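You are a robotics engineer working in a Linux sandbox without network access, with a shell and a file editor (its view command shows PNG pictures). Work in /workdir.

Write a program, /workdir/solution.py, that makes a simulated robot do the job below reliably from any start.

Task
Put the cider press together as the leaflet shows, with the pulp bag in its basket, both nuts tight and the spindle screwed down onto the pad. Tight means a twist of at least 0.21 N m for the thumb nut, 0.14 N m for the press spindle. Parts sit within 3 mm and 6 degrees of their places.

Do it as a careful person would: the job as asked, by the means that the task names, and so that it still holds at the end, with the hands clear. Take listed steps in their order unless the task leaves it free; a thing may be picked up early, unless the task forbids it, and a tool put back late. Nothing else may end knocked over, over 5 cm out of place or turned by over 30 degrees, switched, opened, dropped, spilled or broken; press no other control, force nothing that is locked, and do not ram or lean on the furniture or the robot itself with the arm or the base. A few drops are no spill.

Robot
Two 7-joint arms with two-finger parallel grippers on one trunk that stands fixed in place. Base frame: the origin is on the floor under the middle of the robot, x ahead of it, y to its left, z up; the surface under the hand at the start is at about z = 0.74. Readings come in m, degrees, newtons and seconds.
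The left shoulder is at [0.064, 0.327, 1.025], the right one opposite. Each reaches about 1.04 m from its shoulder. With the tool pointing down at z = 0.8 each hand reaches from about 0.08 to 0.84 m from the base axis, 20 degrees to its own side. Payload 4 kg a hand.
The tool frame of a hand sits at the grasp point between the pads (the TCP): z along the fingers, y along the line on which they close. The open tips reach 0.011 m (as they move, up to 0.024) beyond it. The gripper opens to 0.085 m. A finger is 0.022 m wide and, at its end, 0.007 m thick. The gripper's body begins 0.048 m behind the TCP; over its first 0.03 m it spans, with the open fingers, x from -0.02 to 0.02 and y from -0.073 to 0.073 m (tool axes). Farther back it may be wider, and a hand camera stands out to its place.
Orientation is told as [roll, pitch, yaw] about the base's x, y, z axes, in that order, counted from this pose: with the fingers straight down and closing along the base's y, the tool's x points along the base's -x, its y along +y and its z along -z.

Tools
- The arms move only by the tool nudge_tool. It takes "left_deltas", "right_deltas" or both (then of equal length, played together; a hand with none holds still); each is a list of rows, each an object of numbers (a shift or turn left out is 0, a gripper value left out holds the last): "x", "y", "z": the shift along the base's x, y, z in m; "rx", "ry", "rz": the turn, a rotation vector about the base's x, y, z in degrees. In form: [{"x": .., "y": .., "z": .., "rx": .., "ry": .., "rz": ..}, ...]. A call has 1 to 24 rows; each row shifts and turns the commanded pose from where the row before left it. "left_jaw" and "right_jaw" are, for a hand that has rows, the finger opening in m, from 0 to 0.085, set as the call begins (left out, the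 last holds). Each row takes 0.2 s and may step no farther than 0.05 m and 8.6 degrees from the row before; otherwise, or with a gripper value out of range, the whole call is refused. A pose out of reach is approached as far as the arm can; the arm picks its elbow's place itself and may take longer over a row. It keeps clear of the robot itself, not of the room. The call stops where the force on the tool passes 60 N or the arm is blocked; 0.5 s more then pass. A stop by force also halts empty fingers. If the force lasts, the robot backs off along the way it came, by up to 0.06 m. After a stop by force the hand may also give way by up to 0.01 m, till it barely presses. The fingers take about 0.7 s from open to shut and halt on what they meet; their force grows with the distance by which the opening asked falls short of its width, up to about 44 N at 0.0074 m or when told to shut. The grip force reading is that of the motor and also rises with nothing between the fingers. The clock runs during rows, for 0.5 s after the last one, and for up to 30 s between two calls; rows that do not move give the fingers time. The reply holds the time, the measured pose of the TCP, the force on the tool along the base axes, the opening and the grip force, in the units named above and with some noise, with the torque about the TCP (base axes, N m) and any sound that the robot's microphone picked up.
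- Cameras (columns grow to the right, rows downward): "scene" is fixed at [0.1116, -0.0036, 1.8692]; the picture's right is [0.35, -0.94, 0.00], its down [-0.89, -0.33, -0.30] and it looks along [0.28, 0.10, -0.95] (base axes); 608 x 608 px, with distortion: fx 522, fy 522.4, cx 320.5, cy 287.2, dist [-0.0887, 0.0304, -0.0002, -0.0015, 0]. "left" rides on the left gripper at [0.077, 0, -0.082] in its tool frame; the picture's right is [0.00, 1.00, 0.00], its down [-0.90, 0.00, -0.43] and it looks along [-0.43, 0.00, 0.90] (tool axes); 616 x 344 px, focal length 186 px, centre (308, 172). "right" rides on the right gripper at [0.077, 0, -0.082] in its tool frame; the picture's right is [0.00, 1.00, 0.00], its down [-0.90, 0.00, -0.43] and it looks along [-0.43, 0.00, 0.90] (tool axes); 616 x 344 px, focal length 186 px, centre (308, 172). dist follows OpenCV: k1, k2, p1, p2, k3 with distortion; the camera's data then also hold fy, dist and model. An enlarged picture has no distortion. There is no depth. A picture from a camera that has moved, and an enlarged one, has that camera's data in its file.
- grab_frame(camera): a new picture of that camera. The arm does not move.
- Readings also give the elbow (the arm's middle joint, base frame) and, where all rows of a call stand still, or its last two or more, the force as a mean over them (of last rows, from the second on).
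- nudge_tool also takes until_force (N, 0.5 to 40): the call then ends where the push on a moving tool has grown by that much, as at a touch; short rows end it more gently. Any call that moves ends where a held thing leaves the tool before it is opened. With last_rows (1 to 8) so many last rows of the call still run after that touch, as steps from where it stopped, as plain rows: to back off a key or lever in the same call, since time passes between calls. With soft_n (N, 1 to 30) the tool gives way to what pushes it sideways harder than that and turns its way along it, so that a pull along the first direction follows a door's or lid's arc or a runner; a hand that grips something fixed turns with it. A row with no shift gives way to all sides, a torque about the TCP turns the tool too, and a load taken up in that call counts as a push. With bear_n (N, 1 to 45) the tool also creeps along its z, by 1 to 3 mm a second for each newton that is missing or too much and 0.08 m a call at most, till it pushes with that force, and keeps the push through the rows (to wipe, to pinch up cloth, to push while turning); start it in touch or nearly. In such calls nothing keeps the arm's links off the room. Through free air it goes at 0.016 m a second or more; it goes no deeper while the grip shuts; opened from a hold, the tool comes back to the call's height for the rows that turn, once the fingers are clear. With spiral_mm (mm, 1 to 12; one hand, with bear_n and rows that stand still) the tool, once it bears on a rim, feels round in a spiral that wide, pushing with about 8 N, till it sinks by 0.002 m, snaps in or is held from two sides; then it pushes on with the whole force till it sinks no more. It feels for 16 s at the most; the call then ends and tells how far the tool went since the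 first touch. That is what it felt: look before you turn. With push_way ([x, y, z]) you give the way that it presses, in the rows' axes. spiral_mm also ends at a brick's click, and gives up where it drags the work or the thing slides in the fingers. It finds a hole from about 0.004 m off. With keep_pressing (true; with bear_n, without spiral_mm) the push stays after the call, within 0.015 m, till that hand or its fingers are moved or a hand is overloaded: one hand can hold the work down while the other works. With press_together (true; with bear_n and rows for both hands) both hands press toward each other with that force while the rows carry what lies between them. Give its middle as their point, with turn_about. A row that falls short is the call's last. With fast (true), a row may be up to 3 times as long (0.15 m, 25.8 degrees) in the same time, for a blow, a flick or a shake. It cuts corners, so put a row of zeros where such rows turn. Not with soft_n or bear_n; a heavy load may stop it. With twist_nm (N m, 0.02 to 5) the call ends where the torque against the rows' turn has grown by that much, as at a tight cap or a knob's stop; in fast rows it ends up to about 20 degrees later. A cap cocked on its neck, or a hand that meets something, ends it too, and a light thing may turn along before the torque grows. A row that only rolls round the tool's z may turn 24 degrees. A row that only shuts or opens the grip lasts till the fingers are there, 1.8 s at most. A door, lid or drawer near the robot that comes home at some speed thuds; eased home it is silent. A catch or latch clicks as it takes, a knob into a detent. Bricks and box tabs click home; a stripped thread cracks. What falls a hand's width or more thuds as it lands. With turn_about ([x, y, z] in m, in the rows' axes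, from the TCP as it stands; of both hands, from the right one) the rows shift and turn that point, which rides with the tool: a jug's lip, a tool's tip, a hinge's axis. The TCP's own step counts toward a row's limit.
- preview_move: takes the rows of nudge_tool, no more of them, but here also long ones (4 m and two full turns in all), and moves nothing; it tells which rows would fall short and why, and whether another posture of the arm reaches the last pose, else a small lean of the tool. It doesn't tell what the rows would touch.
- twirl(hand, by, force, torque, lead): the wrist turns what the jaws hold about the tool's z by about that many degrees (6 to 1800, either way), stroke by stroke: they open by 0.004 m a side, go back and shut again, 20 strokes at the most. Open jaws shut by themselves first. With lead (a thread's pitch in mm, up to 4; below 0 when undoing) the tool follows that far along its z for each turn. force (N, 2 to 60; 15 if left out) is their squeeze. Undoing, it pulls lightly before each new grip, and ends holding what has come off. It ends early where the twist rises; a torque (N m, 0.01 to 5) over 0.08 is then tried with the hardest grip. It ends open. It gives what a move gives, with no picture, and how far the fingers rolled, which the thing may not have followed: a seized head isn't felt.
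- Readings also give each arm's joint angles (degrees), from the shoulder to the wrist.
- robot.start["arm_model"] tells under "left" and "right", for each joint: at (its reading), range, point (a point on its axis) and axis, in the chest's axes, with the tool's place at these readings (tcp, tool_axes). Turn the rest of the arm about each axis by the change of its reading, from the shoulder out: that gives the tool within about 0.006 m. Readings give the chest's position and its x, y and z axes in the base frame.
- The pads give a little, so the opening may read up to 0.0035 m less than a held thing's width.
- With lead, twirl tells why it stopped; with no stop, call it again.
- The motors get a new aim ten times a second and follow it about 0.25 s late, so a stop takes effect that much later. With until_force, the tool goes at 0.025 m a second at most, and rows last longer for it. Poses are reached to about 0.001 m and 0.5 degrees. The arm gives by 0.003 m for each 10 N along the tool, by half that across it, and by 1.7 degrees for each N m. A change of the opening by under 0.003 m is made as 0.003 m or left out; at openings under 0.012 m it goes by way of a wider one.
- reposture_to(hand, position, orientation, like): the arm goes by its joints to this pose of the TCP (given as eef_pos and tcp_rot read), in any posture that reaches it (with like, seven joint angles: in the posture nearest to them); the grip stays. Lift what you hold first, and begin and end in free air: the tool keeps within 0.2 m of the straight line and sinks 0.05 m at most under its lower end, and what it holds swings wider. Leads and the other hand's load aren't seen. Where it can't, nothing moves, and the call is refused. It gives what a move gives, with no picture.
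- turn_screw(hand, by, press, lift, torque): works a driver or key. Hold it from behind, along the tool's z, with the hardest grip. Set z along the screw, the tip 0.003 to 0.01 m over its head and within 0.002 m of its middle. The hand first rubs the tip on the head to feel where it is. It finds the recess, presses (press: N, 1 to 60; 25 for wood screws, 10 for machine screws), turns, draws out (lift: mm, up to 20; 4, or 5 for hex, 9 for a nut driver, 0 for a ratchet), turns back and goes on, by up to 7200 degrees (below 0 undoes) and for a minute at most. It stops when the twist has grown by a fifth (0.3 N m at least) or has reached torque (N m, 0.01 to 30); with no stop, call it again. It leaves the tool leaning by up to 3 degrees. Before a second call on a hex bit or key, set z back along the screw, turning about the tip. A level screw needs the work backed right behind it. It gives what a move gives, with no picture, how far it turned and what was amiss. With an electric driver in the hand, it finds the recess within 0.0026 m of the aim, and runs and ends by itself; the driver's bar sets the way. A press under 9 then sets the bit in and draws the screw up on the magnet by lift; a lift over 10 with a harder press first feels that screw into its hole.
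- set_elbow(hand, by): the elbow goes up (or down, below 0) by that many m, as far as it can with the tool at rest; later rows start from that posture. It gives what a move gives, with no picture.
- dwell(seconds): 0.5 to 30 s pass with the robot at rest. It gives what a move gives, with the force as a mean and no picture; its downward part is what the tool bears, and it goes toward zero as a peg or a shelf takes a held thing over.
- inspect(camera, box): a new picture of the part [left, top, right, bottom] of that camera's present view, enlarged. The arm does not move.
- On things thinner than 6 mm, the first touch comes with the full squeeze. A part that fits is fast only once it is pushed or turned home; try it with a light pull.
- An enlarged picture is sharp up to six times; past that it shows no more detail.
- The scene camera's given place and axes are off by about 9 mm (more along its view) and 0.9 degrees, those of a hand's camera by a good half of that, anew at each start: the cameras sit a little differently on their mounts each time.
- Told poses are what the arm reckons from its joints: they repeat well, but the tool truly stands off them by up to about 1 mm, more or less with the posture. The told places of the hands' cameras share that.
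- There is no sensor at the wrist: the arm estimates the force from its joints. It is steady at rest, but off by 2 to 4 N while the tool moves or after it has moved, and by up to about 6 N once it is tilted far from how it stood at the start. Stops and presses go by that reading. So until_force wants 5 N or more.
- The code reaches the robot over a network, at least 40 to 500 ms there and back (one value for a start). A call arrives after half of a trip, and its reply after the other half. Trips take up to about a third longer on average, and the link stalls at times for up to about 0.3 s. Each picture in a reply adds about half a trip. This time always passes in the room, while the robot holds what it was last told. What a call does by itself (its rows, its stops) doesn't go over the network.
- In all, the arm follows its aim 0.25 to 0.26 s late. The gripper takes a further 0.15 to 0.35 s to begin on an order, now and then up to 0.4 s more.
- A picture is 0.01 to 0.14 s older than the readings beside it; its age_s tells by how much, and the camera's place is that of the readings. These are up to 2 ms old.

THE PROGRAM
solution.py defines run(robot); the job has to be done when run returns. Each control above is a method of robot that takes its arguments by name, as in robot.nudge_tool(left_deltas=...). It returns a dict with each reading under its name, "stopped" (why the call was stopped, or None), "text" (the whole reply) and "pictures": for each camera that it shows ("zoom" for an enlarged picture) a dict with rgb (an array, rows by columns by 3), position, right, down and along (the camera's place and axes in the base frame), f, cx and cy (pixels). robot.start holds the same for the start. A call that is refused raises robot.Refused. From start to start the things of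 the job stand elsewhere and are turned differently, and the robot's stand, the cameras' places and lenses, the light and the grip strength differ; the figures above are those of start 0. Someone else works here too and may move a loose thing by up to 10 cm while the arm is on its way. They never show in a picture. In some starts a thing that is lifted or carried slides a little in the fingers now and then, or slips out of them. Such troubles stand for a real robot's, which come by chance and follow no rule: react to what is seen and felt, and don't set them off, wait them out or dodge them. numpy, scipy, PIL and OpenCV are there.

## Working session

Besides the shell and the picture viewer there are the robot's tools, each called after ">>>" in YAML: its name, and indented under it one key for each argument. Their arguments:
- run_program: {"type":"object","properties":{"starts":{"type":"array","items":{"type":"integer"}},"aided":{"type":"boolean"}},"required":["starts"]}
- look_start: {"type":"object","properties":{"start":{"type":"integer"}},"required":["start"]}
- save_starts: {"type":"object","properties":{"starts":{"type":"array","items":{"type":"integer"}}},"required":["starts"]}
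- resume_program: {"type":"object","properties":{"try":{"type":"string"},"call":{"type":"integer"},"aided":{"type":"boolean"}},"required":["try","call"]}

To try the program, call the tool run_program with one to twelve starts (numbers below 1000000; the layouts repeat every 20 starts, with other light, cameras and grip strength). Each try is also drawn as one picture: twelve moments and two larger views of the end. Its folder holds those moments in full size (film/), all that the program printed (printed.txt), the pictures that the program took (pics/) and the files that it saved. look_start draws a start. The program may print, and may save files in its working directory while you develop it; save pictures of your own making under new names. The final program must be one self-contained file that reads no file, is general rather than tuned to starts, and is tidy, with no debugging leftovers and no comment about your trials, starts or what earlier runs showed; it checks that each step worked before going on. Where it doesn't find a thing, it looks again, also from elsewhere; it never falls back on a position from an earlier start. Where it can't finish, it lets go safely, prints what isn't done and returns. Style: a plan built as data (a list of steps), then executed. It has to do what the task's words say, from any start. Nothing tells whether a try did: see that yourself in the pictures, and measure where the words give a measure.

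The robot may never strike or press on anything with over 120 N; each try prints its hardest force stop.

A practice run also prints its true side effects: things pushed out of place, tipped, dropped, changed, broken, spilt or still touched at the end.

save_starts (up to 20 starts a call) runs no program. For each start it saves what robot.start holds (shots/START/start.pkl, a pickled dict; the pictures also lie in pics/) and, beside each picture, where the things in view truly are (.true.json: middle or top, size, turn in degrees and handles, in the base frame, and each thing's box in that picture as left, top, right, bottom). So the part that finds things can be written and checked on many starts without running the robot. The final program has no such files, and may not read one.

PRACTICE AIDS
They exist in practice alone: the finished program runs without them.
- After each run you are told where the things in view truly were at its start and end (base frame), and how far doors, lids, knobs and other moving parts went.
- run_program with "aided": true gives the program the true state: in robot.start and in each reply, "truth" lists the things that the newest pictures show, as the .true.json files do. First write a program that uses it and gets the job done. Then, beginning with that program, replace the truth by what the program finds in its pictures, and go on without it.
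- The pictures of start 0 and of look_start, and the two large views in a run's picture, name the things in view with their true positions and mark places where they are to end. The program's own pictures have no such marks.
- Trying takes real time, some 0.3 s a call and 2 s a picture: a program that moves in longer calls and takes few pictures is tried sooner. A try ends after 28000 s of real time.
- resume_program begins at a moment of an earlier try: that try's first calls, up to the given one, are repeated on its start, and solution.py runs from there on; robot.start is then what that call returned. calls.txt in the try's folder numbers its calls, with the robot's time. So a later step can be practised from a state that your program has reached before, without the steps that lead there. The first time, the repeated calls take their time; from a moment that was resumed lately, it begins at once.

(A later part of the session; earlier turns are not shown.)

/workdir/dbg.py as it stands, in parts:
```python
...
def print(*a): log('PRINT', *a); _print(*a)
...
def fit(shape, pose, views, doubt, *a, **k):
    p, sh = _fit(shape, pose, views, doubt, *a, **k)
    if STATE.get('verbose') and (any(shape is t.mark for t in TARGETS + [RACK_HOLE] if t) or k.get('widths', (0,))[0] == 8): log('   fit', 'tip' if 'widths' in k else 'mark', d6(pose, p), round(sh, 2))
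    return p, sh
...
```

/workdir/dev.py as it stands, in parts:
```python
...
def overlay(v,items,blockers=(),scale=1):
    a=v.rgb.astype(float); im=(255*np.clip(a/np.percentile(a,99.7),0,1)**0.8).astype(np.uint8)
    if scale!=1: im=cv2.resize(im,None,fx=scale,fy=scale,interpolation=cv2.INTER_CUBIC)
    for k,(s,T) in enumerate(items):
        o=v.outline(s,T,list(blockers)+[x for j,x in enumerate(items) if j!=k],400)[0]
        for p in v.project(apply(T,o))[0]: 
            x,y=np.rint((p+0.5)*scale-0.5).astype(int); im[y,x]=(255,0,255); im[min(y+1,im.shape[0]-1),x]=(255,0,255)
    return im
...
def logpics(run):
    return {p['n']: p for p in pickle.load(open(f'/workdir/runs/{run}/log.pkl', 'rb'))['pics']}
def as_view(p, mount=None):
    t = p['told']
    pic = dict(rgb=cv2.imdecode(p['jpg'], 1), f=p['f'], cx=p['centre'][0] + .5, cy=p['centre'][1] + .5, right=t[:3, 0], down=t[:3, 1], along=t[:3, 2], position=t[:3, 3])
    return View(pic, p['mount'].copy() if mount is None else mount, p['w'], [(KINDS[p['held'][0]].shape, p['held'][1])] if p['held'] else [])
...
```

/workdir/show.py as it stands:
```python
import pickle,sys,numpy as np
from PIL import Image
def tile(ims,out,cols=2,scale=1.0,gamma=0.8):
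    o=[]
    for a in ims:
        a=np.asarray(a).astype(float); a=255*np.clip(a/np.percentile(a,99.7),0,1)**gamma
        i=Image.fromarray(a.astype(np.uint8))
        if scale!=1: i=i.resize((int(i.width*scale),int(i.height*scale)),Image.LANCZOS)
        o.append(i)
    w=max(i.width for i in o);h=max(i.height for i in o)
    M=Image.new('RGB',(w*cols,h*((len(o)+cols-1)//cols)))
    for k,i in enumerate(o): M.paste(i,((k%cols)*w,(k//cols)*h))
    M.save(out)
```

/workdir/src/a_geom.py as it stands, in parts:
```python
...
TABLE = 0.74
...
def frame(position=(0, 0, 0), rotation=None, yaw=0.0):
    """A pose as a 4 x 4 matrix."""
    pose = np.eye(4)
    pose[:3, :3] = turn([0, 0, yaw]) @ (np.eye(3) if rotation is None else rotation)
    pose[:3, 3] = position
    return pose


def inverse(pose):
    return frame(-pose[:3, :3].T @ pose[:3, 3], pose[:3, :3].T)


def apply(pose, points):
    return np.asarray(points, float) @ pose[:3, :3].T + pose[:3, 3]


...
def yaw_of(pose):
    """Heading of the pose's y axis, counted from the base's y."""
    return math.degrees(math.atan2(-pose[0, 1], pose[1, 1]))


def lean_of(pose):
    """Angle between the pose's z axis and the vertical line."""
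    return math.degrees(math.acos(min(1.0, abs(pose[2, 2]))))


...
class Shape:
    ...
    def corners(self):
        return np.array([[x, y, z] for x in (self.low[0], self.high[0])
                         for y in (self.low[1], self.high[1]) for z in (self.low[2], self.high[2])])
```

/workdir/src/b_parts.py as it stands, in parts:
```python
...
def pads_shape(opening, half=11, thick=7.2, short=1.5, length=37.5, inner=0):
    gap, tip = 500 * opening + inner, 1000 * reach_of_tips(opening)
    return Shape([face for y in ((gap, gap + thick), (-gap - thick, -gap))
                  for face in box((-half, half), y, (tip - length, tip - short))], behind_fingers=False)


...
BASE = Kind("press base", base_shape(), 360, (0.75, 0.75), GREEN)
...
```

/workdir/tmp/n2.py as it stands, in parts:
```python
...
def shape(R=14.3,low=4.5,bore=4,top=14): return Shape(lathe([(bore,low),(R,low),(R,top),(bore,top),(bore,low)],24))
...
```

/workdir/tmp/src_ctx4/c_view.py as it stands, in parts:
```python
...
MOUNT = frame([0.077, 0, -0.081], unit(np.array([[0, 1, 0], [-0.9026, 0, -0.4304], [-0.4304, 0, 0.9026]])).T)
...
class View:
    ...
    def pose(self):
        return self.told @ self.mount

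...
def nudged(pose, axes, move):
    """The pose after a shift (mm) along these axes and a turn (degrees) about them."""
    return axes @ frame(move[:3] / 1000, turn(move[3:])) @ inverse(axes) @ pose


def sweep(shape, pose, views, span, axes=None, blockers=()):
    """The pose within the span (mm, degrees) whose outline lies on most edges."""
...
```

View /workdir/runs/024_start14/film.png

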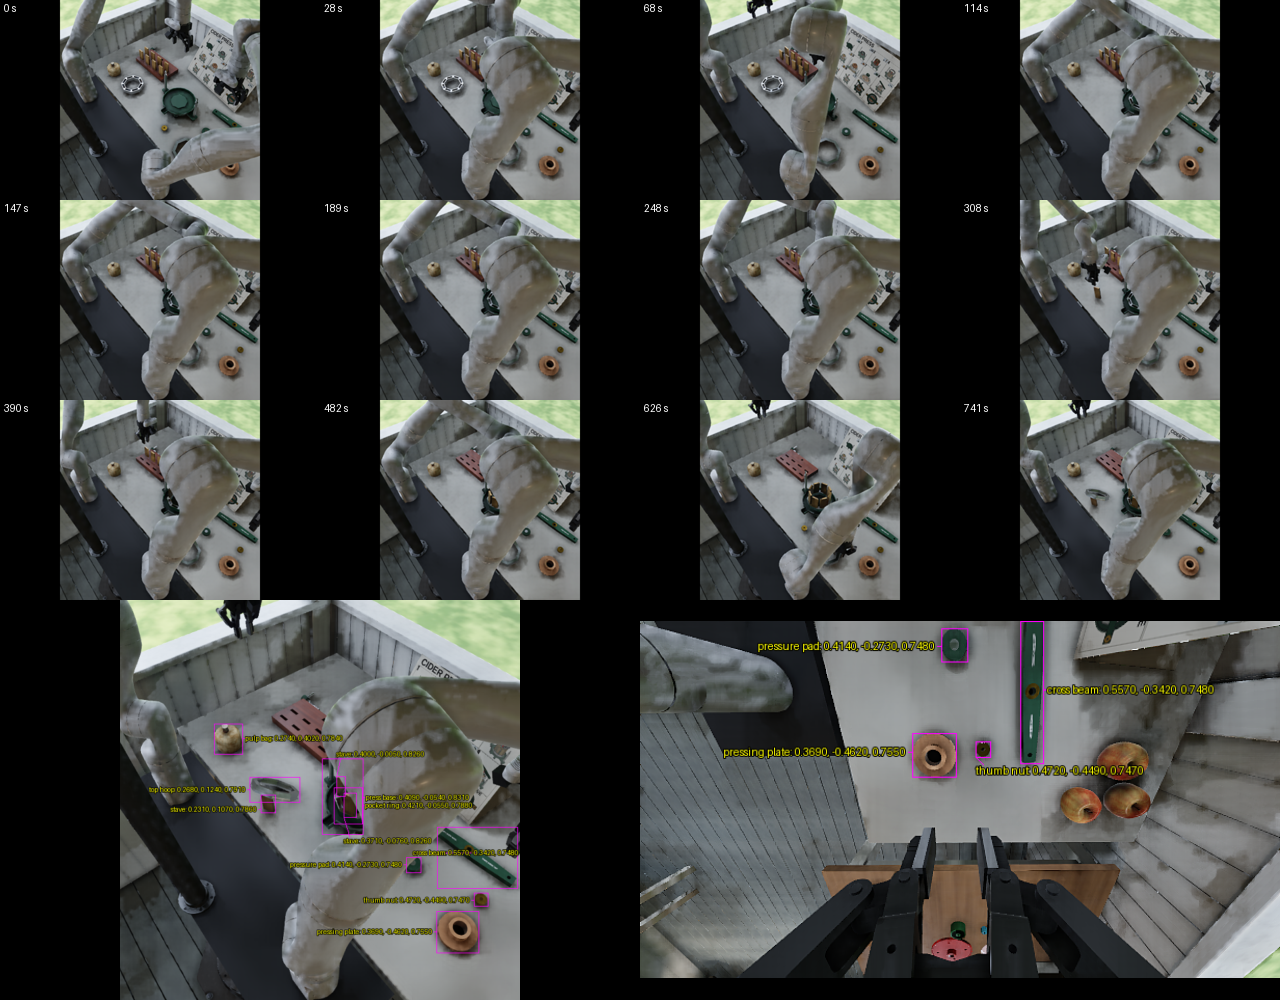

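```bash
cd /workdir && for s in 11 12 13 14; do echo == $s; grep -E '^(CAL|FOUND press|FOUND pocket|FOUND rack)' runs/024_start$s/log.txt | cut -c1-170; done; ./S 024_start14 1 200; ./S 024_start14 0 200 | head -30; for s in 0 1 2 3 5 6 7 8; do grep -E '^(CAL)' runs/023_start$s/log.txt; done
```

```text
== 11
CAL left [-8.6  3.  -0.7  0.  -0.2  0.2] [ 0.01 -0.2   0.23] 3.1s
CAL right [ 5.4  1.3 -5.4  0.1  0.2 -0.9] [ 0.12  0.19 -0.87] 3.0s
== 12
CAL left [-1.2  2.3  3.9  0.2 -0.5  0.1] [ 0.21 -0.48  0.13] 2.9s
CAL right [11.1 -2.8  4.8  0.2  0.2 -0.2] [ 0.19  0.2  -0.24] 3.0s
== 13
CAL left [-2.3  5.6  3.  -0.2 -0.4  0.3] [-0.2  -0.44  0.33] 3.2s
CAL right [-3.9  4.3 -1.3  0.5  0.5  0. ] [0.53 0.45 0.04] 2.9s
== 14
CAL left [-3.4  6.2  0.8 -0.2  0.3  0.1] [-0.21  0.32  0.07] 3.3s
CAL right [ 6.7 -6.7 -9.1 -1.1 -0.6  0. ] [-1.07 -0.65  0.  ] 2.9s
STEP 1 set the pocket ring round the boss after call 41 cpu 21
CHOOSE pocket ring left [49.8895 20.6649 24. ] yaw 163 lean 0 final 0.1s
#44 repost r p=[419.8 -449.9 1079.6] e=[-0.2 0.1 -0.4][-0.2 0.1 -0.1] F=[-1 0 -1] Tz=0.02 w=85.3 q7=104
 refine pocket ring [-0.1 0.3 0. 0. 0. 0.4] 0.66
 refine pocket ring [-3.5 -2.1 -0. 0. 0. -2.7] 0.66
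LOCATE pocket ring [-0.1 0.3 0. 0. 0. 0.4] true-est [0.2 0.5 0. ] yaw -0.2 tilt 0 c [0.302, 0.235, 0.752] 0.1s
HOLD 0.4s [ 0.6 0. -1. 0.2 0.1 0. ] true-est [-0.7 0.2 -1.3] yaw -0.1 tilt 0 c [0.421, -0.056, 0.813] PRIOR true-est [-0.5 -0.3 -0.5] yaw -0.1
 refine press base [-0.4 0.4 0. 0. 0. 0.7] 0.77
LINEUP [-1.4 -0.6 1. -0.2 -0.1 -0.7] 0.7s
#64 l 7r[0,0,-17.0,0,0,0] uf=10 p=[471.9 -33.8 808.1] e=[1.2 -0.7 6.2][-0.1 0.2 -0.2] F=[-1 -1 -1] Tz=0.01 w=16.9 q7=4 STOP=felt
LOWER True [ 0.5 -0.2 0.8]
 refine pocket ring [ 0.6 -0.5 0. 0. 0. -0.2] 0.65
 fit tip [0.2 0.5 1.2 0.4 0.1 0. ] 0.68
CONFIRM pocket ring [ 0.6 -0.5 0. 0. 0. -0.2] true-est [-0.5 0.2 0. ] yaw 0.6 tilt 0 c [0.421, -0.055, 0.788]
STEP 0 find the parts after call 0 cpu 1
#2 repost l p=[420.3 450.2 1079.4] e=[0.3 0.2 -0.6][-0.1 0. -0.2] F=[-1 -1 0] Tz=-0.1 w=85.3 q7=104
#4 repost r p=[419.7 -449.7 1080.6] e=[-0.3 0.3 0.6][-0.3 -0. -0. ] F=[0 1 -2] Tz=0.05 w=85.3 q7=103
CAL left [-3.4 6.2 0.8 -0.2 0.3 0.1] [-0.21 0.32 0.07] 3.3s
CAL right [ 6.7 -6.7 -9.1 -1.1 -0.6 0. ] [-1.07 -0.65 0. ] 2.9s
CAL left [ 4.8 -2.  -2.8 -0.7 -0.1 -0.2] [-0.66 -0.12 -0.17] 3.6s
CAL right [-0.2 -1.  12.1  0.2  0.3  0.3] [0.25 0.3  0.27] 3.3s
CAL left [-3.1 -1.9 -0.9  0.2  0.3 -0.4] [ 0.22  0.29 -0.37] 3.4s
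CAL right [ 0.4  5.6 -8.4  0.1  0.1 -0.4] [ 0.08  0.11 -0.37] 3.2s
CAL left [ 1.8 -1.6 -0.3 -0.1 -0.6 -0. ] [-0.14 -0.64 -0.02] 3.6s
CAL right [-2.4 -0.8  1.9  0.3  0.  -0.2] [ 0.32  0.02 -0.18] 3.4s
CAL left [-1.9 -4.8  8.7 -0.1 -0.   0.3] [-0.06 -0.05  0.32] 3.5s
CAL right [ 2.9  1.1 -6.6 -0.2  0.2 -0.9] [-0.19  0.22 -0.92] 3.2s
CAL left [ 2.9 -1.8  5.7 -0.3 -0.1 -0.6] [-0.33 -0.1  -0.63] 3.4s
CAL right [-3.3 -0.2  1.3 -0.5  0.   0. ] [-0.47  0.    0.05] 3.2s
CAL left [-2.1  3.4  4.6 -0.2  0.   0.5] [-0.17  0.02  0.49] 3.6s
CAL right [-3.8  0.7  1.   0.2  0.3  0.4] [0.16 0.27 0.45] 3.0s
CAL left [ 1.6  1.1 -2.  -0.7  0.  -0.4] [-0.68  0.03 -0.38] 3.8s
CAL right [ 0.4 -7.3  3.9  0.1 -0.2  0.1] [ 0.06 -0.17  0.06] 3.3s
CAL left [ 0.8  1.6 -2.9  0.1  0.1 -0.2] [ 0.11  0.14 -0.23] 3.7s
CAL right [-3.2  4.  -5.4  0.1 -0.1 -0.2] [ 0.12 -0.08 -0.15] 3.1s
```

```bash
cd /workdir && cat > tmp/b1.py <<'EOF'
from dev import *
run,hand=sys.argv[1:3]
P=logpics(run); ns=[n for n in P if n<45 and P[n]['hand']==hand and not P[n]['things']]
M=[p for p in P.values() if p['hand']==hand][-1]['mount']
later=[p for p in P.values() if p['things']][0]
tb=[t for t in P[ns[0]]['truth'] if t['name']=='press base'] or [t for t in later['truth'] if t['name']=='press base']
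t=tb[0]; T=frame(yaw=t['yaw']); T[:3,3]=np.array(t['centre'])-apply(T,BASE.shape.corners().mean(0)); T[2,3]=TABLE
print(ns,T[:3,3],t['yaw'],[x[1][:3,3] for x in later['things'] if x[0]=='press base'],[yaw_of(x[1]) for x in later['things'] if x[0]=='press base'])
ims=[]
for n in ns[2:]:
    v=as_view(P[n],M.copy()); print(n,v.size,round(v.f),v.tool[:3,3].round(3),round(yaw_of(v.tool)),round(lean_of(v.tool)))
    ims.append(overlay(v,[(BASE.shape,T),(pads_shape(v.opening),v.tool)]))
tile(ims,'tmp/o.png',2,1,1)
EOF
./py tmp/b1.py 024_start14 right
```

```text
[25, 27, 29, 31, 33, 35, 37, 39, 41] [ 0.42   -0.0542  0.74  ] -91.0 [array([ 0.421 , -0.0548,  0.74  ])] [-91.1840586003827]
29 [616 344] 262 [ 0.481 -0.099  1.044] -90 12
31 [616 344] 446 [ 0.481 -0.1    1.044] -90 12
33 [616 344] 375 [ 0.423 -0.051  1.029] 8 0
35 [616 344] 347 [ 0.423 -0.051  1.029] -92 0
37 [616 344] 436 [ 0.423 -0.051  1.029] -177 1
39 [616 344] 326 [ 0.423 -0.051  1.029] 98 0
41 [616 344] 386 [ 0.423 -0.051  1.029] 98 0
```

View /workdir/tmp/o.png

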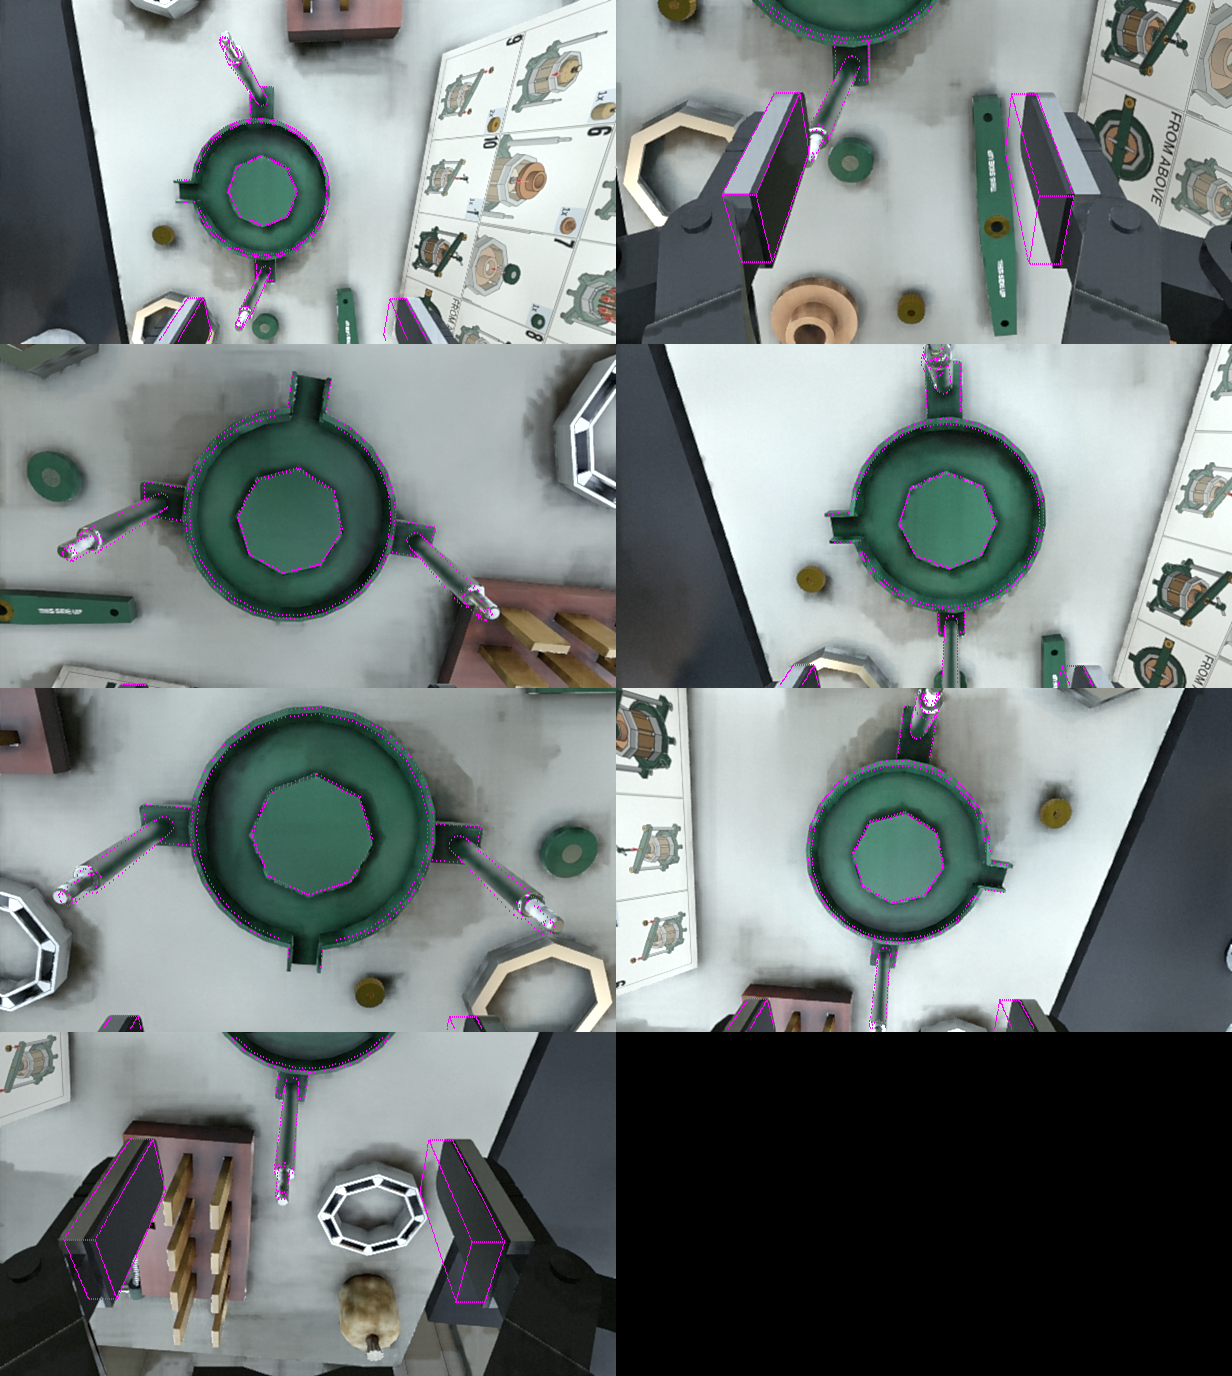

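```bash
cd /workdir && cat > tmp/b2.py <<'EOF'
from dev import *
import glob,time
def calsets(pat):
    for d in sorted(glob.glob(f'runs/{pat}')):
        run=d.split('/')[1]
        try: P=logpics(run)
        except Exception: continue
        for hand in ('left','right'):
            ns=[n for n in P if n<50 and P[n]['hand']==hand and not P[n]['things']]
            if len(ns)<8: continue
            M=[p for p in P.values() if p['hand']==hand][-1]['mount']
            yield run,hand,[P[n] for n in ns],M
def cands(views):
    found=[]
    for view,depth in itertools.product(views,range(-15,16,5)):
        axes=frame(view.tool[:3,3],view.pose[:3,:3])
        seen=sweep(pads_shape(view.opening),nudged(view.tool,axes,np.array([0,0,depth,0,0,0])),[view],(16,16,3,0,0,0),axes)
        seen,_=fit(pads_shape(view.opening),seen,[view],(2,2,2,0.5,0.5,0.5),axes)
        shift=inverse(view.tool)@seen
        sh=[fit(pads_shape(v.opening),v.tool@shift,[v],(.3,.3,.3,0,0,0),widths=(1.5,1.2))[1] for v in views]
        found.append((sum(sh)/len(sh),-shift[:3,3]@MOUNT[:3,:3]*1000,sh))
    return sorted(found,key=lambda f:-f[0])
if __name__=='__main__':
  for run,hand,ps,M in calsets('02[2-4]_start*'):
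    pads=[p for p in ps if abs(p['f']-446)<3 and p['w']<0.07]+[ps[-1]]
    m=np.eye(4); views=[as_view(p,m) for p in pads]
    t=time.time(); F=cands(views)
    ref=(inverse(MOUNT@M)[:3,3]-inverse(MOUNT)[:3,3])*-1000
    other=[f for f in F if np.linalg.norm(f[1]-F[0][1])>2.5]
    print(run,hand,len(pads),'ref',ref.round(1),'best',F[0][1].round(1),np.round(F[0][2],2),'n',len(F)-len(other),'2nd',other and (round(other[0][0],2),other[0][1].round(1)),f'{time.time()-t:.1f}s')
EOF
./py tmp/b2.py
```

```text
023_start0 left 2 ref [ 4.6 -0.7 -3.2] best [ 4.6 -0.8 -3. ] [0.55 0.61] n 4 2nd (0.43, array([ 4.7, -5.3,  5.7])) 1.1s
023_start0 right 2 ref [ 0.1 -1.4 12.2] best [ 0.1 -1.1 12.5] [0.51 0.5 ] n 4 2nd (0.37, array([-2.8, -3.6,  8.2])) 1.1s
023_start1 left 2 ref [-2.3 -2.3 -0.8] best [-2.3 -2.3 -0.7] [0.57 0.56] n 6 2nd (0.43, array([-2.3, -5.5,  5.8])) 1.0s
023_start1 right 2 ref [ 0.8  5.5 -8.4] best [ 0.8  5.5 -8.1] [0.63 0.61] n 5 2nd (0.44, array([ 0.9,  3.8, -4.4])) 1.0s
023_start2 left 2 ref [ 0.7 -1.3 -0.4] best [ 0.7 -1.3 -0.4] [0.62 0.65] n 5 2nd (0.45, array([ 0.8, -4.6,  6.2])) 1.1s
023_start2 right 2 ref [-2.2 -1.4  2.1] best [-2.3 -1.3  2.1] [0.55 0.63] n 4 2nd (0.42, array([-2.3, -4.5,  8.6])) 1.1s
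023_start3 left 2 ref [-2.2 -4.7  8.7] best [-2.2 -4.8  8.9] [0.54 0.52] n 7 2nd (0.39, array([-2.4, -2.3,  3.9])) 1.1s
023_start3 right 2 ref [ 3.8  1.6 -6.7] best [ 3.9  1.6 -6.4] [0.58 0.53] n 6 2nd (0.38, array([ 4.1, -1.6, -0.4])) 1.0s
023_start5 left 2 ref [ 3.1 -1.2  5.5] best [ 3.1 -1.2  5.4] [0.58 0.57] n 5 2nd (0.41, array([ 3.2, -5.6, 14.4])) 1.1s
023_start5 right 2 ref [-3.3  0.7  1. ] best [-3.4  0.9  1.3] [0.62 0.6 ] n 5 2nd (0.43, array([-3.4, -2.5,  8.4])) 1.0s
023_start6 left 2 ref [-2.4  3.7  4.5] best [-2.4  3.7  4.7] [0.6  0.56] n 5 2nd (0.4, array([-2.5,  0.5, 11.8])) 1.2s
023_start6 right 2 ref [-3.6  0.5  1. ] best [-3.6  0.7  1.3] [0.55 0.58] n 5 2nd (0.4, array([-3.9, -2.6,  8.2])) 1.3s
023_start7 left 2 ref [ 1.9  2.4 -2.4] best [ 1.8  2.3 -2.4] [0.57 0.63] n 4 2nd (0.45, array([ 1.9, -0.9,  4.3])) 1.1s
023_start7 right 2 ref [-0.  -7.4  4. ] best [-0.  -7.2  4.2] [0.61 0.64] n 3 2nd (0.49, array([-0. , -8.8,  6.1])) 1.1s
023_start8 left 2 ref [ 1.2  1.4 -2.8] best [ 1.2  1.4 -2.8] [0.57 0.5 ] n 4 2nd (0.42, array([ 1.2, -1.8,  3.8])) 1.3s
023_start8 right 2 ref [-3.3  3.8 -5.4] best [-3.3  3.9 -5. ] [0.54 0.57] n 6 2nd (0.38, array([-3.4,  0.7,  1.1])) 1.3s
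024_start11 left 2 ref [-9.1  3.  -0.7] best [-9.   3.  -0.5] [0.59 0.54] n 5 2nd (0.41, array([-9.2,  0. ,  6. ])) 1.2s
024_start11 right 2 ref [ 6.3  1.1 -5.3] best [ 6.3  1.3 -5.1] [0.63 0.61] n 6 2nd (0.41, array([ 6.6, -1.9,  1.6])) 1.1s
024_start12 left 2 ref [-2.1  1.9  4. ] best [-2.1  1.9  3.9] [0.55 0.6 ] n 4 2nd (0.41, array([-2.2, -1.5, 11.3])) 1.1s
024_start12 right 2 ref [11.6 -3.1  5. ] best [11.6 -3.   5.2] [0.59 0.56] n 4 2nd (0.47, array([11.6, -6.8, 13. ])) 1.1s
024_start13 left 2 ref [-3.3  6.   2.9] best [-3.3  5.9  2.9] [0.58 0.54] n 5 2nd (0.46, array([-3.2,  4.8,  5.7])) 1.1s
024_start13 right 2 ref [-3.1  3.3 -1. ] best [-3.1  3.3 -1. ] [0.59 0.6 ] n 6 2nd (0.39, array([-3.4,  0.2,  5.5])) 1.0s
024_start14 left 2 ref [-2.9  6.6  0.7] best [-2.9  6.7  0.8] [0.56 0.56] n 5 2nd (0.39, array([-3.2,  3.6,  7.2])) 1.0s
024_start14 right 2 ref [ 5.4 -4.6 -9.9] best [ 2.4 -1.8 -2.4] [0.57 0.63] n 4 2nd (0.46, array([ 2.3, -3.3,  0.7])) 1.0s
```

```bash
cd /workdir && for d in runs/023_start* runs/024_start*; do echo -n "$d: "; awk '/^STEP/{s=$2; printf " |%s", s} /^LOWER/{printf " %s", ($2=="True"?"+":"x")}' $d/log.txt; echo; done; ./S 024_start14 8 200 | grep -v refine
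```

```text
runs/023_start0:  |0 |1 + |2 + |3 + |4 x x x x x x x x + |5 + |6 + |7 + |8 + |9 + |10 + |11 + |12 + |13 + |14 + |15 + + + + + + + + + + + +
runs/023_start1:  |0 |1 + |2 x x + |3 + |4 + |5 + |6 x + |7 + |8 x + |9 + |10 + |11 + |12 + |13 + |14 + |15 x + |17 + |19 +
runs/023_start2:  |0 |1 + |2 + |3 + |4 + |5 + |6 + |7 + |8 + |9 + |10 + |11 + |12 + |13 + |14 + |15 x x x x x x x x x x x x
runs/023_start3:  |0 |1 x + |2 + |3 + |4 + |5 + |6 + |7 + |8 + |9 + |10 + |11 + |12 + |13 + |14 + |15 + + +
runs/023_start5:  |0 |1 + |2 + |3 + |4 + |5 + |6 + |7 + |8 + |9 + |10 + |11 + |12 + |13 + |14 + |15 + |17 + + |19 + + x x + x + + x + x x x +
runs/023_start6:  |0 |1 + |2 + |3 + |4 + |5 + |6 + |7 + |8 + |9 + |10 + |11 + |12 + |13 + |14 + |15 x + |17 + + + + + + + + + + + +
runs/023_start7:  |0 |1 + |2 + |3 + |4 + |5 + |6 + |7 + |8 + |9 + |10 + |11 + |12 + |13 + |14 x + |15 + |17 + |19 + + x x +
runs/023_start8:  |0 |1 + |2 + |3 + |4 + |5 + |6 + |7 + |8 + |9 + |10 + |11 + |12 + |13 + |14 x + |15 x + |17 x + |19 + + +
runs/024_start11:  |0 |1 + |2 + |3 + |4 + |5 + |6 + |7 + |8 + |9 + |10 + |11 + |12 + |13 + |14 + |15 + |16 |17 + |18 |19 + +
runs/024_start12:  |0 |1 + |2 + |3 + |4 + |5 + |6 + |7 + |8 + |9 + |10 + |11 + |12 + |13 + |14 + |15 + |16 |17 + |18 |19 + +
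runs/024_start13:  |0 |1 + |2 + |3 + |4 + |5 + |6 + |7 + |8 + |9 + |10 + |11 + |12 + |13 + |14 + |15
runs/024_start14:  |0 |1 + |2 + |3 x x + |4 x x x + x + |5 + |6 + |7 + |8 x x x + + |9 + |10 + x x x x +
STEP 8 stand stave 7 in its pocket after call 313 cpu 36
CHOOSE stave left (0, 0, 92) yaw 92 lean 0 final 0.0s
LOCATE stave [-1.1 -0.1 -0. 0. 0. 0.1] true-est [-0.4 -1.8 0. ] yaw -0.2 tilt 0 c [0.523, 0.246, 0.792] 0.8s
HOLD 0.1s [0. 0.2 4.1 0. 0. 0. ] true-est [ 0.7 -0.5 4.4] yaw 0.1 tilt 0 c [0.401, -0.106, 0.93] PRIOR true-est [ 0.6 -0.7 0.3] yaw 0.1
LINEUP [ 0.5 -0.6 -4.1 -0. -0. -0.4] 0.5s
#334 l 13r[0,0,-31.0,0,0,0] uf=10 p=[402.1 -104.8 888.5] e=[-0.5 -0.8 21.5][-0.1 -0.1 0.1] F=[1 -1 0] Tz=-0.14 w=8.8 q7=-44 STOP=felt
LOWER False [ 0.3 -0.4 15.6]
HOLD 0.2s [ 0.6 -0. -0.6 0.2 4.4 0. ] true-est [-2.2 0.5 3.2] yaw -0.4 tilt 0 c [0.402, -0.105, 0.934] PRIOR true-est [ 0.5 -0.5 3.9] yaw -0.4
LINEUP [ 0.5 -0.2 0.6 -0.2 -4.4 -0.1] 0.6s
#347 l 13r[0,0,-31.0,0,0,0] uf=10 p=[402.6 -104.6 887.2] e=[0.8 0.2 20.7][0.1 0.2 0. ] F=[1 -1 0] Tz=-0.03 w=8.8 q7=-41 STOP=felt
LOWER False [ 0.3 -0.2 14.9]
HOLD 0.2s [ 0. -0. 0.6 0.2 -0.2 -0. ] true-est [-2.5 1. 4.2] yaw -0.3 tilt 6 c [0.398, -0.103, 0.933] PRIOR true-est [-2.6 1.2 3.7] yaw -0.3
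LINEUP [ 0.2 0.2 -0.6 -0.2 0.2 -0. ] 0.5s
#360 l 13r[0,0,-31.0,0,0,0] uf=10 p=[402.6 -104.9 886.5] e=[-0.1 0.1 19.1][0.1 -0.2 -0.3] F=[0 -1 1] Tz=-0.07 w=8.8 q7=-40 STOP=felt
LOWER False [ 0.1 -0.1 13.6]
PRINT stand stave 7 in its pocket: the stave does not go into its place
HOLD 0.1s [ 0. -0. 0.3 0. -0. 0. ] true-est [-1.2 1.2 5.1] yaw -0.3 tilt 6 c [0.279, 0.131, 0.805] PRIOR true-est [-1.2 1.2 4.9] yaw -0.3
LINEUP [-0. 0. -0.3 -0. 0. -0. ] 0.1s
#372 l 5r[0,0,-11.0,0,0,0] uf=10 p=[280.8 129. 829.7] e=[0.3 -0. 1.9][-0. 0.1 0.5] F=[-1 0 6] Tz=0.05 w=8.8 q7=-10
LOWER True [ 0. -0.2 -3.4]
CHOOSE stave left (0, 0, 92) yaw 120 lean 0 final 0.0s
LOCATE stave [-7.6 -0.7 0. -0. -0. -0.1] true-est [ 0.3 -1.9 3.4] yaw -0.1 tilt 0 c [0.276, 0.134, 0.786] 0.3s
HOLD 0.1s [ 0. 0.2 1.1 -0. 0. -0. ] true-est [ 0.9 -0.8 4.6] yaw 0.3 tilt 0 c [0.402, -0.106, 0.933] PRIOR true-est [ 0.8 -0.9 3.5] yaw 0.3
LINEUP [-0.3 -0.2 -1.1 -0. 0. 0.1] 0.5s
#395 l 13r[0,0,-31.0,0,0,0] uf=10 p=[401. -104.2 869.2] e=[-0.2 -0.2 5.4][-0. 0.2 0.1] F=[1 0 0] Tz=0.03 w=8.8 q7=-43 STOP=felt
LOWER True [-0.2 0.1 -0. ]
 fit tip [ 0.1 -1.3 0.5 -0.8 0.1 -0. ] 0.77
CONFIRM stave [ 0.2 1.5 0. 0. 0. -0.2] true-est [-0.9 -0.9 0. ] yaw -0.1 tilt 1 c [0.401, -0.104, 0.826]
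```

```bash
cd /workdir && ./S 024_start13 15 260 | head -30; tail -30 runs/024_start13/log.txt | grep -A1 File | grep -v '^--' | tail -12;  ./S 024_start11 19 260 | head -30
```

```text
STEP 15 start the first thumb nut on its thread after call 404 cpu 42
CHOOSE thumb nut right (0, 0, 14) yaw 15 lean 0 final 0.7s
PRINT start the first thumb nut on its thread: the right arm finds no way
CHOOSE thumb nut right (0, 0, 14) yaw 15 lean 0 final 0.6s
PRINT start the first thumb nut on its thread: the right arm finds no way
CHOOSE thumb nut right (0, 0, 14) yaw 15 lean 0 final 0.6s
PRINT start the first thumb nut on its thread: the right arm finds no way
CHOOSE thumb nut right (0, 0, 14) yaw 15 lean 0 final 0.6s
PRINT start the first thumb nut on its thread: the right arm finds no way
CHOOSE thumb nut right (0, 0, 14) yaw 15 lean 0 final 0.6s
PRINT start the first thumb nut on its thread: the right arm finds no way
Traceback (most recent call last):
 File "solution.py", line 1795, in _new_perform
 try: _perform(job, step)
 ~~~~~~~~^^^^^^^^^^^
 File "solution.py", line 1615, in perform
 raise setback
 File "solution.py", line 1610, in perform
 return step.action(self, *step.details)
 ~~~~~~~~~~~^^^^^^^^^^^^^^^^^^^^^
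 File "solution.py", line 1519, in fit_part
 arm = self.fetch(thing, place)
 File "solution.py", line 1482, in fetch
 grasp = self.take(thing, place)
 File "solution.py", line 1372, in take
 arm.travel(arm.above(raised(grasp.tool, grasp.grip.depth / 1000 + 0.04), opening), opening)
 ~~~~~~~~~~^^^^^^^^^^^^^^^^^^^^^^^^^^^^^^^^^^^^^^^^^^^^^^^^^^^^^^^^^^^^^^^^^^^^^^^^^^^^^^^^^
 File "solution.py", line 1050, in travel
 raise Setback(f"the {self.side} arm finds no way")
<run_path>.Setback: the right arm finds no way
  File "solution.py", line 1615, in perform
    raise setback
  File "solution.py", line 1610, in perform
    return step.action(self, *step.details)
  File "solution.py", line 1519, in fit_part
    arm = self.fetch(thing, place)
  File "solution.py", line 1482, in fetch
    grasp = self.take(thing, place)
  File "solution.py", line 1372, in take
    arm.travel(arm.above(raised(grasp.tool, grasp.grip.depth / 1000 + 0.04), opening), opening)
  File "solution.py", line 1050, in travel
    raise Setback(f"the {self.side} arm finds no way")
STEP 19 start the spindle on its thread after call 522 cpu 43
CHOOSE spindle left (0, 0, 30) yaw 147 lean 0 ('stage', ([0.2841, 0.1523, 0.7456]), 84) 0.3s
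#524 repost r p=[420.2 -449.8 1079.7] e=[0.2 0.2 -0.3][-0.1 -0.1 -0.1] F=[1 1 0] Tz=0 w=0 q7=104
 refine spindle [ 1. 0.2 0.8 0.2 -1.3 1.8] 0.64
 refine spindle [-4.4 -0.1 0.8 -0.1 2.8 -5.7] 0.64
LOCATE spindle [ 1. 0.2 0.8 0.2 -1.3 1.6] 0.4s
PRINT start the spindle on its thread: the spindle slipped out of the fingers
#537 l 3r[0,0,37.1,0,0,0] p=[651.5 206.7 796. ] e=[0.1 0. -37.9][-0.1 0.1 0. ] F=[-2 -1 -1] Tz=-0.01 w=0 q7=16 STOP=the held thing left the tool
 refine spindle [-3.2 0.1 -0.2 0. 2.3 -2.1] 0.66
 refine spindle [ 5.2 5.4 -0. 0. 0. 0.4] 0.19
 refine spindle [ 2.1 -5.4 -0. 0. 0. -5.1] 0.41
 refine spindle [ 5.2 12. -0. 0. 0. -3.9] 0.42
SEEK spindle [0.616 0.228 0.746] 35 84 
CHOOSE spindle left (0, 0, 48) yaw 146 lean 0 ('stage', ([0.2848, 0.1535, 0.7456]), 84) 0.3s
 refine spindle [ 0.7 -0.1 0.7 -0.1 -0.5 0.8] 0.64
 refine spindle [-0.3 -0.1 0.8 -0. 1.4 -1.3] 0.6
LOCATE spindle [ 5.1 0. 0.9 -0. -0.9 0.8] 0.5s
HOLD 1.7s [ -0.7 0.9 0.2 -13.3 0.4 1. ] PRIOR 
LINEUP [ 0.8 3.3 0.1 13.3 -0.4 -1. ] 1.7s
#565 l 5r[0,0,-11.0,0,0,0] uf=10 p=[323.4 123.3 766. ] e=[-0.7 0.3 6. ][0.1 -0.3 0. ] F=[-1 0 1] Tz=-0.06 w=11.2 q7=-33 STOP=felt
LOWER True [-0. -0.1 0.9]
CHOOSE spindle left (0, 0, 32) yaw -34 lean 45 ('stage', ([0.5386, 0.3193, 0.746 ]), 0) 0.2s
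 refine spindle [ 5.7 -0.8 -0.4 0.1 -0.6 1.9] 0.56
 refine spindle [-6. -0.1 1.6 -0.2 3.2 -7.9] 0.63
 refine spindle [ 0.2 -0.1 0. 0. 0. 3.7] 0.31
 refine spindle [-4.2 -1.9 0. 0. 0. 0.2] 0.33
 refine spindle [-0.5 0.2 0. 0. 0. -0.8] 0.32
LOCATE spindle [ 1.9 -0.7 -0.3 0.1 1. -8.2] 0.7s
HOLD 0.6s [-0.1 0.6 -0. 4.8 -0.5 6.3] PRIOR 
 fit mark [-0.1 0.5 0. 0. 0. 0. ] 0.54
```

```bash
cd /workdir && ./S 024_start11 19 260 | tail -n +30 | head -16; grep -B3 -A1 'finds no way")' runs/024_start11/log.txt | cut -c1-150 | head; grep -E 'File.*in (line_up|put|take|close_on|park)' runs/024_start1[12]/log.txt; ./S 024_start12 16 330; ./S 024_start12 19 200 | grep -v refine | head -30
```

```text
 fit mark [-0.1 0.5 0. 0. 0. 0. ] 0.54
LINEUP [-1.3 2. 1.1 4.5 0.3 5.2] 0.9s
#591 l 13r[0,0,-32.0,0,0,0] uf=10 p=[551.1 312. 796.7] e=[1.4 0.1 5.7][0.1 0.6 0.2] F=[-4 0 8] Tz=0.11 w=11.5 q7=19
LOWER True [ 0.3 -0.4 -0. ]
CHOOSE spindle left (0, 0, 85) yaw 73 lean 0 final 0.1s
PRINT start the spindle on its thread: the left arm finds no way
CHOOSE spindle left (0, 0, 85) yaw 73 lean 0 final 0.0s
PRINT start the spindle on its thread: the left arm finds no way
CHOOSE spindle left (0, 0, 85) yaw 73 lean 0 final 0.0s
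PRINT start the spindle on its thread: the left arm finds no way
CHOOSE spindle left (0, 0, 85) yaw 73 lean 0 final 0.0s
PRINT start the spindle on its thread: the left arm finds no way
CHOOSE spindle left (0, 0, 85) yaw 73 lean 0 final 0.0s
PRINT start the spindle on its thread: the left arm finds no way
Traceback (most recent call last):
 File "solution.py", line 1795, in _new_perform
    arm.travel(arm.above(raised(grasp.tool, grasp.grip.depth / 1000 + 0.04), opening), opening)
    ~~~~~~~~~~^^^^^^^^^^^^^^^^^^^^^^^^^^^^^^^^^^^^^^^^^^^^^^^^^^^^^^^^^^^^^^^^^^^^^^^^^^^^^^^^^
  File "solution.py", line 1050, in travel
    raise Setback(f"the {self.side} arm finds no way")
<run_path>.Setback: the left arm finds no way
runs/024_start11/log.txt:  File "solution.py", line 1372, in take
runs/024_start12/log.txt:  File "solution.py", line 1372, in take
STEP 16 tighten the first thumb nut after call 428 cpu 42
#430 r 13r[0,0,-24.0,0,0,0] uf=6 p=[512.9 117.9 957.1] e=[-0.2 -0.3 14. ][0.1 -0. 0.1] F=[-1 1 1] Tz=0.01 w=0 q7=-136 STOP=felt
TOUCH 7.1
#434 twirl r by=720 force=15 torque=0.4 lead=1.25 p=[513.1 118.9 943.1] e=[-0. 0.7 -3.1][1. -0.2 -0. ] F=[1 3 0] Tz=0.12 w=41.2 q7=-132 STOP= fingers rolled: 720 | strokes: 5
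#437 r 13r[0,0,-24.0,0,0,0] uf=6 p=[513.4 118.7 954.5] e=[0.3 0.5 12.5][-0.1 0.2 0. ] F=[1 3 1] Tz=0.12 w=0 q7=-132 STOP=felt
TOUCH 4.5
#443 twirl r by=720 force=15 torque=0.4 lead=1.25 p=[513.4 118.8 941.4] e=[-0.4 0.3 -2.6][0.1 0.5 0.1] F=[0 2 0] Tz=0.13 w=41.2 q7=-131 STOP= fingers rolled: 720 | strokes: 5
#446 r 13r[0,0,-24.0,0,0,0] uf=6 p=[512.4 117.7 952.1] e=[-0.7 -0.5 11.8][-0.1 -0.1 0. ] F=[0 2 0] Tz=0.16 w=0 q7=-131 STOP=felt
TOUCH 2.1
#451 twirl r by=720 force=15 torque=0.4 lead=1.25 p=[512.1 117.7 941.7] e=[-1.2 -0.1 0.3][0.4 -0.7 111. ] F=[0 2 0] Tz=0.11 w=41.5 q7=-28 STOP=the twist at the wrist rose to the torque asked for fingers rolled: 469.0 | strokes: 5 | stopped: the twist at the wrist rose to the torque asked for
#454 r 13r[0,0,-24.0,0,0,0] uf=6 p=[513.4 118.5 950.4] e=[0.3 0.3 9.8][0.1 -0.1 -0. ] F=[0 2 0] Tz=0.29 w=0 q7=-28 STOP=felt
TOUCH 0.4
#459 twirl r by=720 force=15 torque=0.4 lead=1.25 p=[512.3 118.2 939.3] e=[-0.9 -0.3 -0.7][0. 0.1 -3.5] F=[1 2 1] Tz=0.13 w=40.9 q7=-31 STOP=the twist at the wrist rose to the torque asked for fingers rolled: 333.0 | strokes: 6 | stopped: the twist at the wrist rose to the torque asked for
#462 r 13r[0,0,-24.0,0,0,0] uf=6 p=[513.2 117.7 950.5] e=[0.1 -0.5 12.3][-0.1 0.2 -0. ] F=[0 2 2] Tz=0.18 w=0 q7=-31 STOP=felt
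TOUCH 0.5
#469 twirl r by=720 force=15 torque=0.4 lead=1.25 p=[513.2 118.5 939.1] e=[0.2 0.5 -0.7][0. -0.2 1.9] F=[0 3 -2] Tz=0.18 w=42.5 q7=-29 STOP=the twist at the wrist rose to the torque asked for fingers rolled: 333.0 | strokes: 5 | stopped: the twist at the wrist rose to the torque asked for
#472 r 13r[0,0,-24.2,0,0,0] uf=6 p=[513. 118.2 950.4] e=[-0.1 -0. 12.4][-0.2 -0.2 0. ] F=[0 1 0] Tz=0.01 w=0 q7=-29 STOP=felt
TOUCH 0.4
#476 twirl r by=720 force=15 torque=0.4 lead=1.25 p=[513.4 118.9 938.6] e=[0.3 0.7 -0.9][0.2 0.4 -109.5] F=[0 2 0] Tz=0.13 w=41.2 q7=-130 STOP=the twist at the wrist rose to the torque asked for fingers rolled: 280 | strokes: 4 | stopped: the twist at the wrist rose to the torque asked for
#479 r 13r[0,0,-24.0,0,0,0] uf=6 p=[512.7 118. 950.3] e=[-0.4 -0.2 12.8][-0. -0.1 -0. ] F=[1 2 1] Tz=0.21 w=0 q7=-131 STOP=felt
TOUCH 0.3
#483 twirl r by=720 force=15 torque=0.4 lead=1.25 p=[513.6 118.7 939.3] e=[0.5 0.5 -0.1][0.5 0. -29.9] F=[0 3 -1] Tz=0.08 w=43.1 q7=-158 STOP= fingers rolled: 571.0 | strokes: 6
#486 r 13r[0,0,-24.0,0,0,0] uf=6 p=[513.5 118. 950.3] e=[0.4 -0.2 12.1][-0.2 0. -0. ] F=[0 2 1] Tz=0.17 w=0 q7=-159 STOP=felt
TOUCH 0.3
#493 twirl r by=720 force=15 torque=0.4 lead=1.25 p=[513.4 119.2 939.3] e=[0.1 0.4 -0.1][0.1 1.6 179.8] F=[1 2 0] Tz=0.15 w=41.2 q7=8 STOP=the twist at the wrist rose to the torque asked for fingers rolled: 241.0 | strokes: 5 | stopped: the twist at the wrist rose to the torque asked for
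PRINT tighten the first thumb nut: the thumb nut is not where it should be
 refine press base [ 0.1 -1. -0. 0. 0. 0.1] 0.49
 refine cross beam [ 1.5 0.4 0. 0. 0. -0.2] 0.84
 refine thumb nut [-0.3 2.2 0. 0. 0. 0. ] 0.73
SEEK thumb nut [0.513 0.118 0.912] -168 0 true-est [ 1.3 0.3 -0.2] yaw 0.1 tilt 0 c [0.514, 0.118, 0.919]
#510 r 13r[0,0,-24.0,0,0,0] uf=6 p=[513.1 116.1 950.3] e=[0.4 -1.6 12.1][-0.1 0. -0. ] F=[0 2 1] Tz=0.19 w=0 q7=-50 STOP=felt
TOUCH 0.3
#514 twirl r by=720 force=15 torque=0.4 lead=1.25 p=[512.5 118.1 939.1] e=[-0.2 0.4 -0.3][-0. 0.1 16.3] F=[1 1 -1] Tz=0.18 w=43.1 q7=-34 STOP=the twist at the wrist rose to the torque asked for fingers rolled: 38.0 | strokes: 2 | stopped: the twist at the wrist rose to the torque asked for
#517 r 13r[0,0,-24.2,0,0,0] uf=6 p=[512.8 117.8 950.6] e=[0.1 0.1 12.6][-0. 0.1 -0. ] F=[0 2 1] Tz=0.23 w=0 q7=-34 STOP=felt
TOUCH 0.6
STEP 19 start the spindle on its thread after call 588 cpu 45
CHOOSE spindle left (0, 0, 48) yaw 170 lean 0 ('stage', ([0.3783, 0.4367, 0.7456]), 84) 0.4s
#590 repost r p=[419.6 -450. 1080. ] e=[-0.4 0. 0. ][-0.1 0.2 0.1] F=[0 2 -1] Tz=0.14 w=0 q7=104
LOCATE spindle [ 1.5 0.2 0.4 0.2 -1.1 3.2] 0.5s
HOLD 1.4s [-0.3 0.4 0.4 -6.7 0.2 1.2] PRIOR 
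LINEUP [ 0.4 1.8 -0.3 6.7 -0.2 -1.2] 1.5s
#608 l 5r[0,0,-11.0,0,0,0] uf=10 p=[425.5 426.4 765.7] e=[0.2 0.1 6.1][-0.1 -0.2 -0. ] F=[-3 1 0] Tz=0.17 w=11.5 q7=11 STOP=felt
LOWER True [0.2 0.1 0.1]
CHOOSE spindle left (0, 0, 48) yaw 171 lean 24 ('stage', ([0.6404, 0.3067, 0.746 ]), 0) 0.1s
LOCATE spindle [ 1.2 0.1 0. 0. 1.6 -9. ] 0.4s
#618 l 5r[0,0,-18.0,0,0,0] uf=8 p=[436.1 430.3 768. ] e=[2.4 0.1 4.3][-0.2 -0.3 -0.2] F=[-1 -2 1] Tz=0.35 w=23.6 q7=-139 STOP=felt
PRINT start the spindle on its thread: the fingers met something on their way to the spindle
CHOOSE spindle left (0, 0, 32) yaw -8 lean 45 ('stage', ([0.6404, 0.3067, 0.746 ]), 0) 0.1s
LOCATE spindle [-0.1 -0.1 0.2 0. -0.4 3. ] 0.4s
HOLD 0.5s [ 0.1 0. -0. -0. -0.1 0.1] PRIOR 
 fit mark [0. 0.2 0. 0. 0. 0. ] 0.59
LINEUP [-0.7 -0.3 0.5 -0. 0.1 -0.1] 0.8s
#647 l 13r[0,0,-32.0,0,0,0] uf=10 p=[645.3 291.9 796.5] e=[1.6 -0.1 4.9][0.1 -0. 0.2] F=[0 2 0] Tz=0.33 w=11.5 q7=39 STOP=felt
LOWER True [ 0.3 -0.5 -0.3]
CHOOSE spindle left (0, 0, 85) yaw -141 lean 0 final 0.0s
PRINT start the spindle on its thread: the left arm finds no way
CHOOSE spindle left (0, 0, 85) yaw -141 lean 0 final 0.0s
PRINT start the spindle on its thread: the left arm finds no way
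CHOOSE spindle left (0, 0, 85) yaw -141 lean 0 final 0.0s
PRINT start the spindle on its thread: the left arm finds no way
CHOOSE spindle left (0, 0, 85) yaw -141 lean 0 final 0.0s
PRINT start the spindle on its thread: the left arm finds no way
Traceback (most recent call last):
 File "solution.py", line 1795, in _new_perform
 try: _perform(job, step)
```

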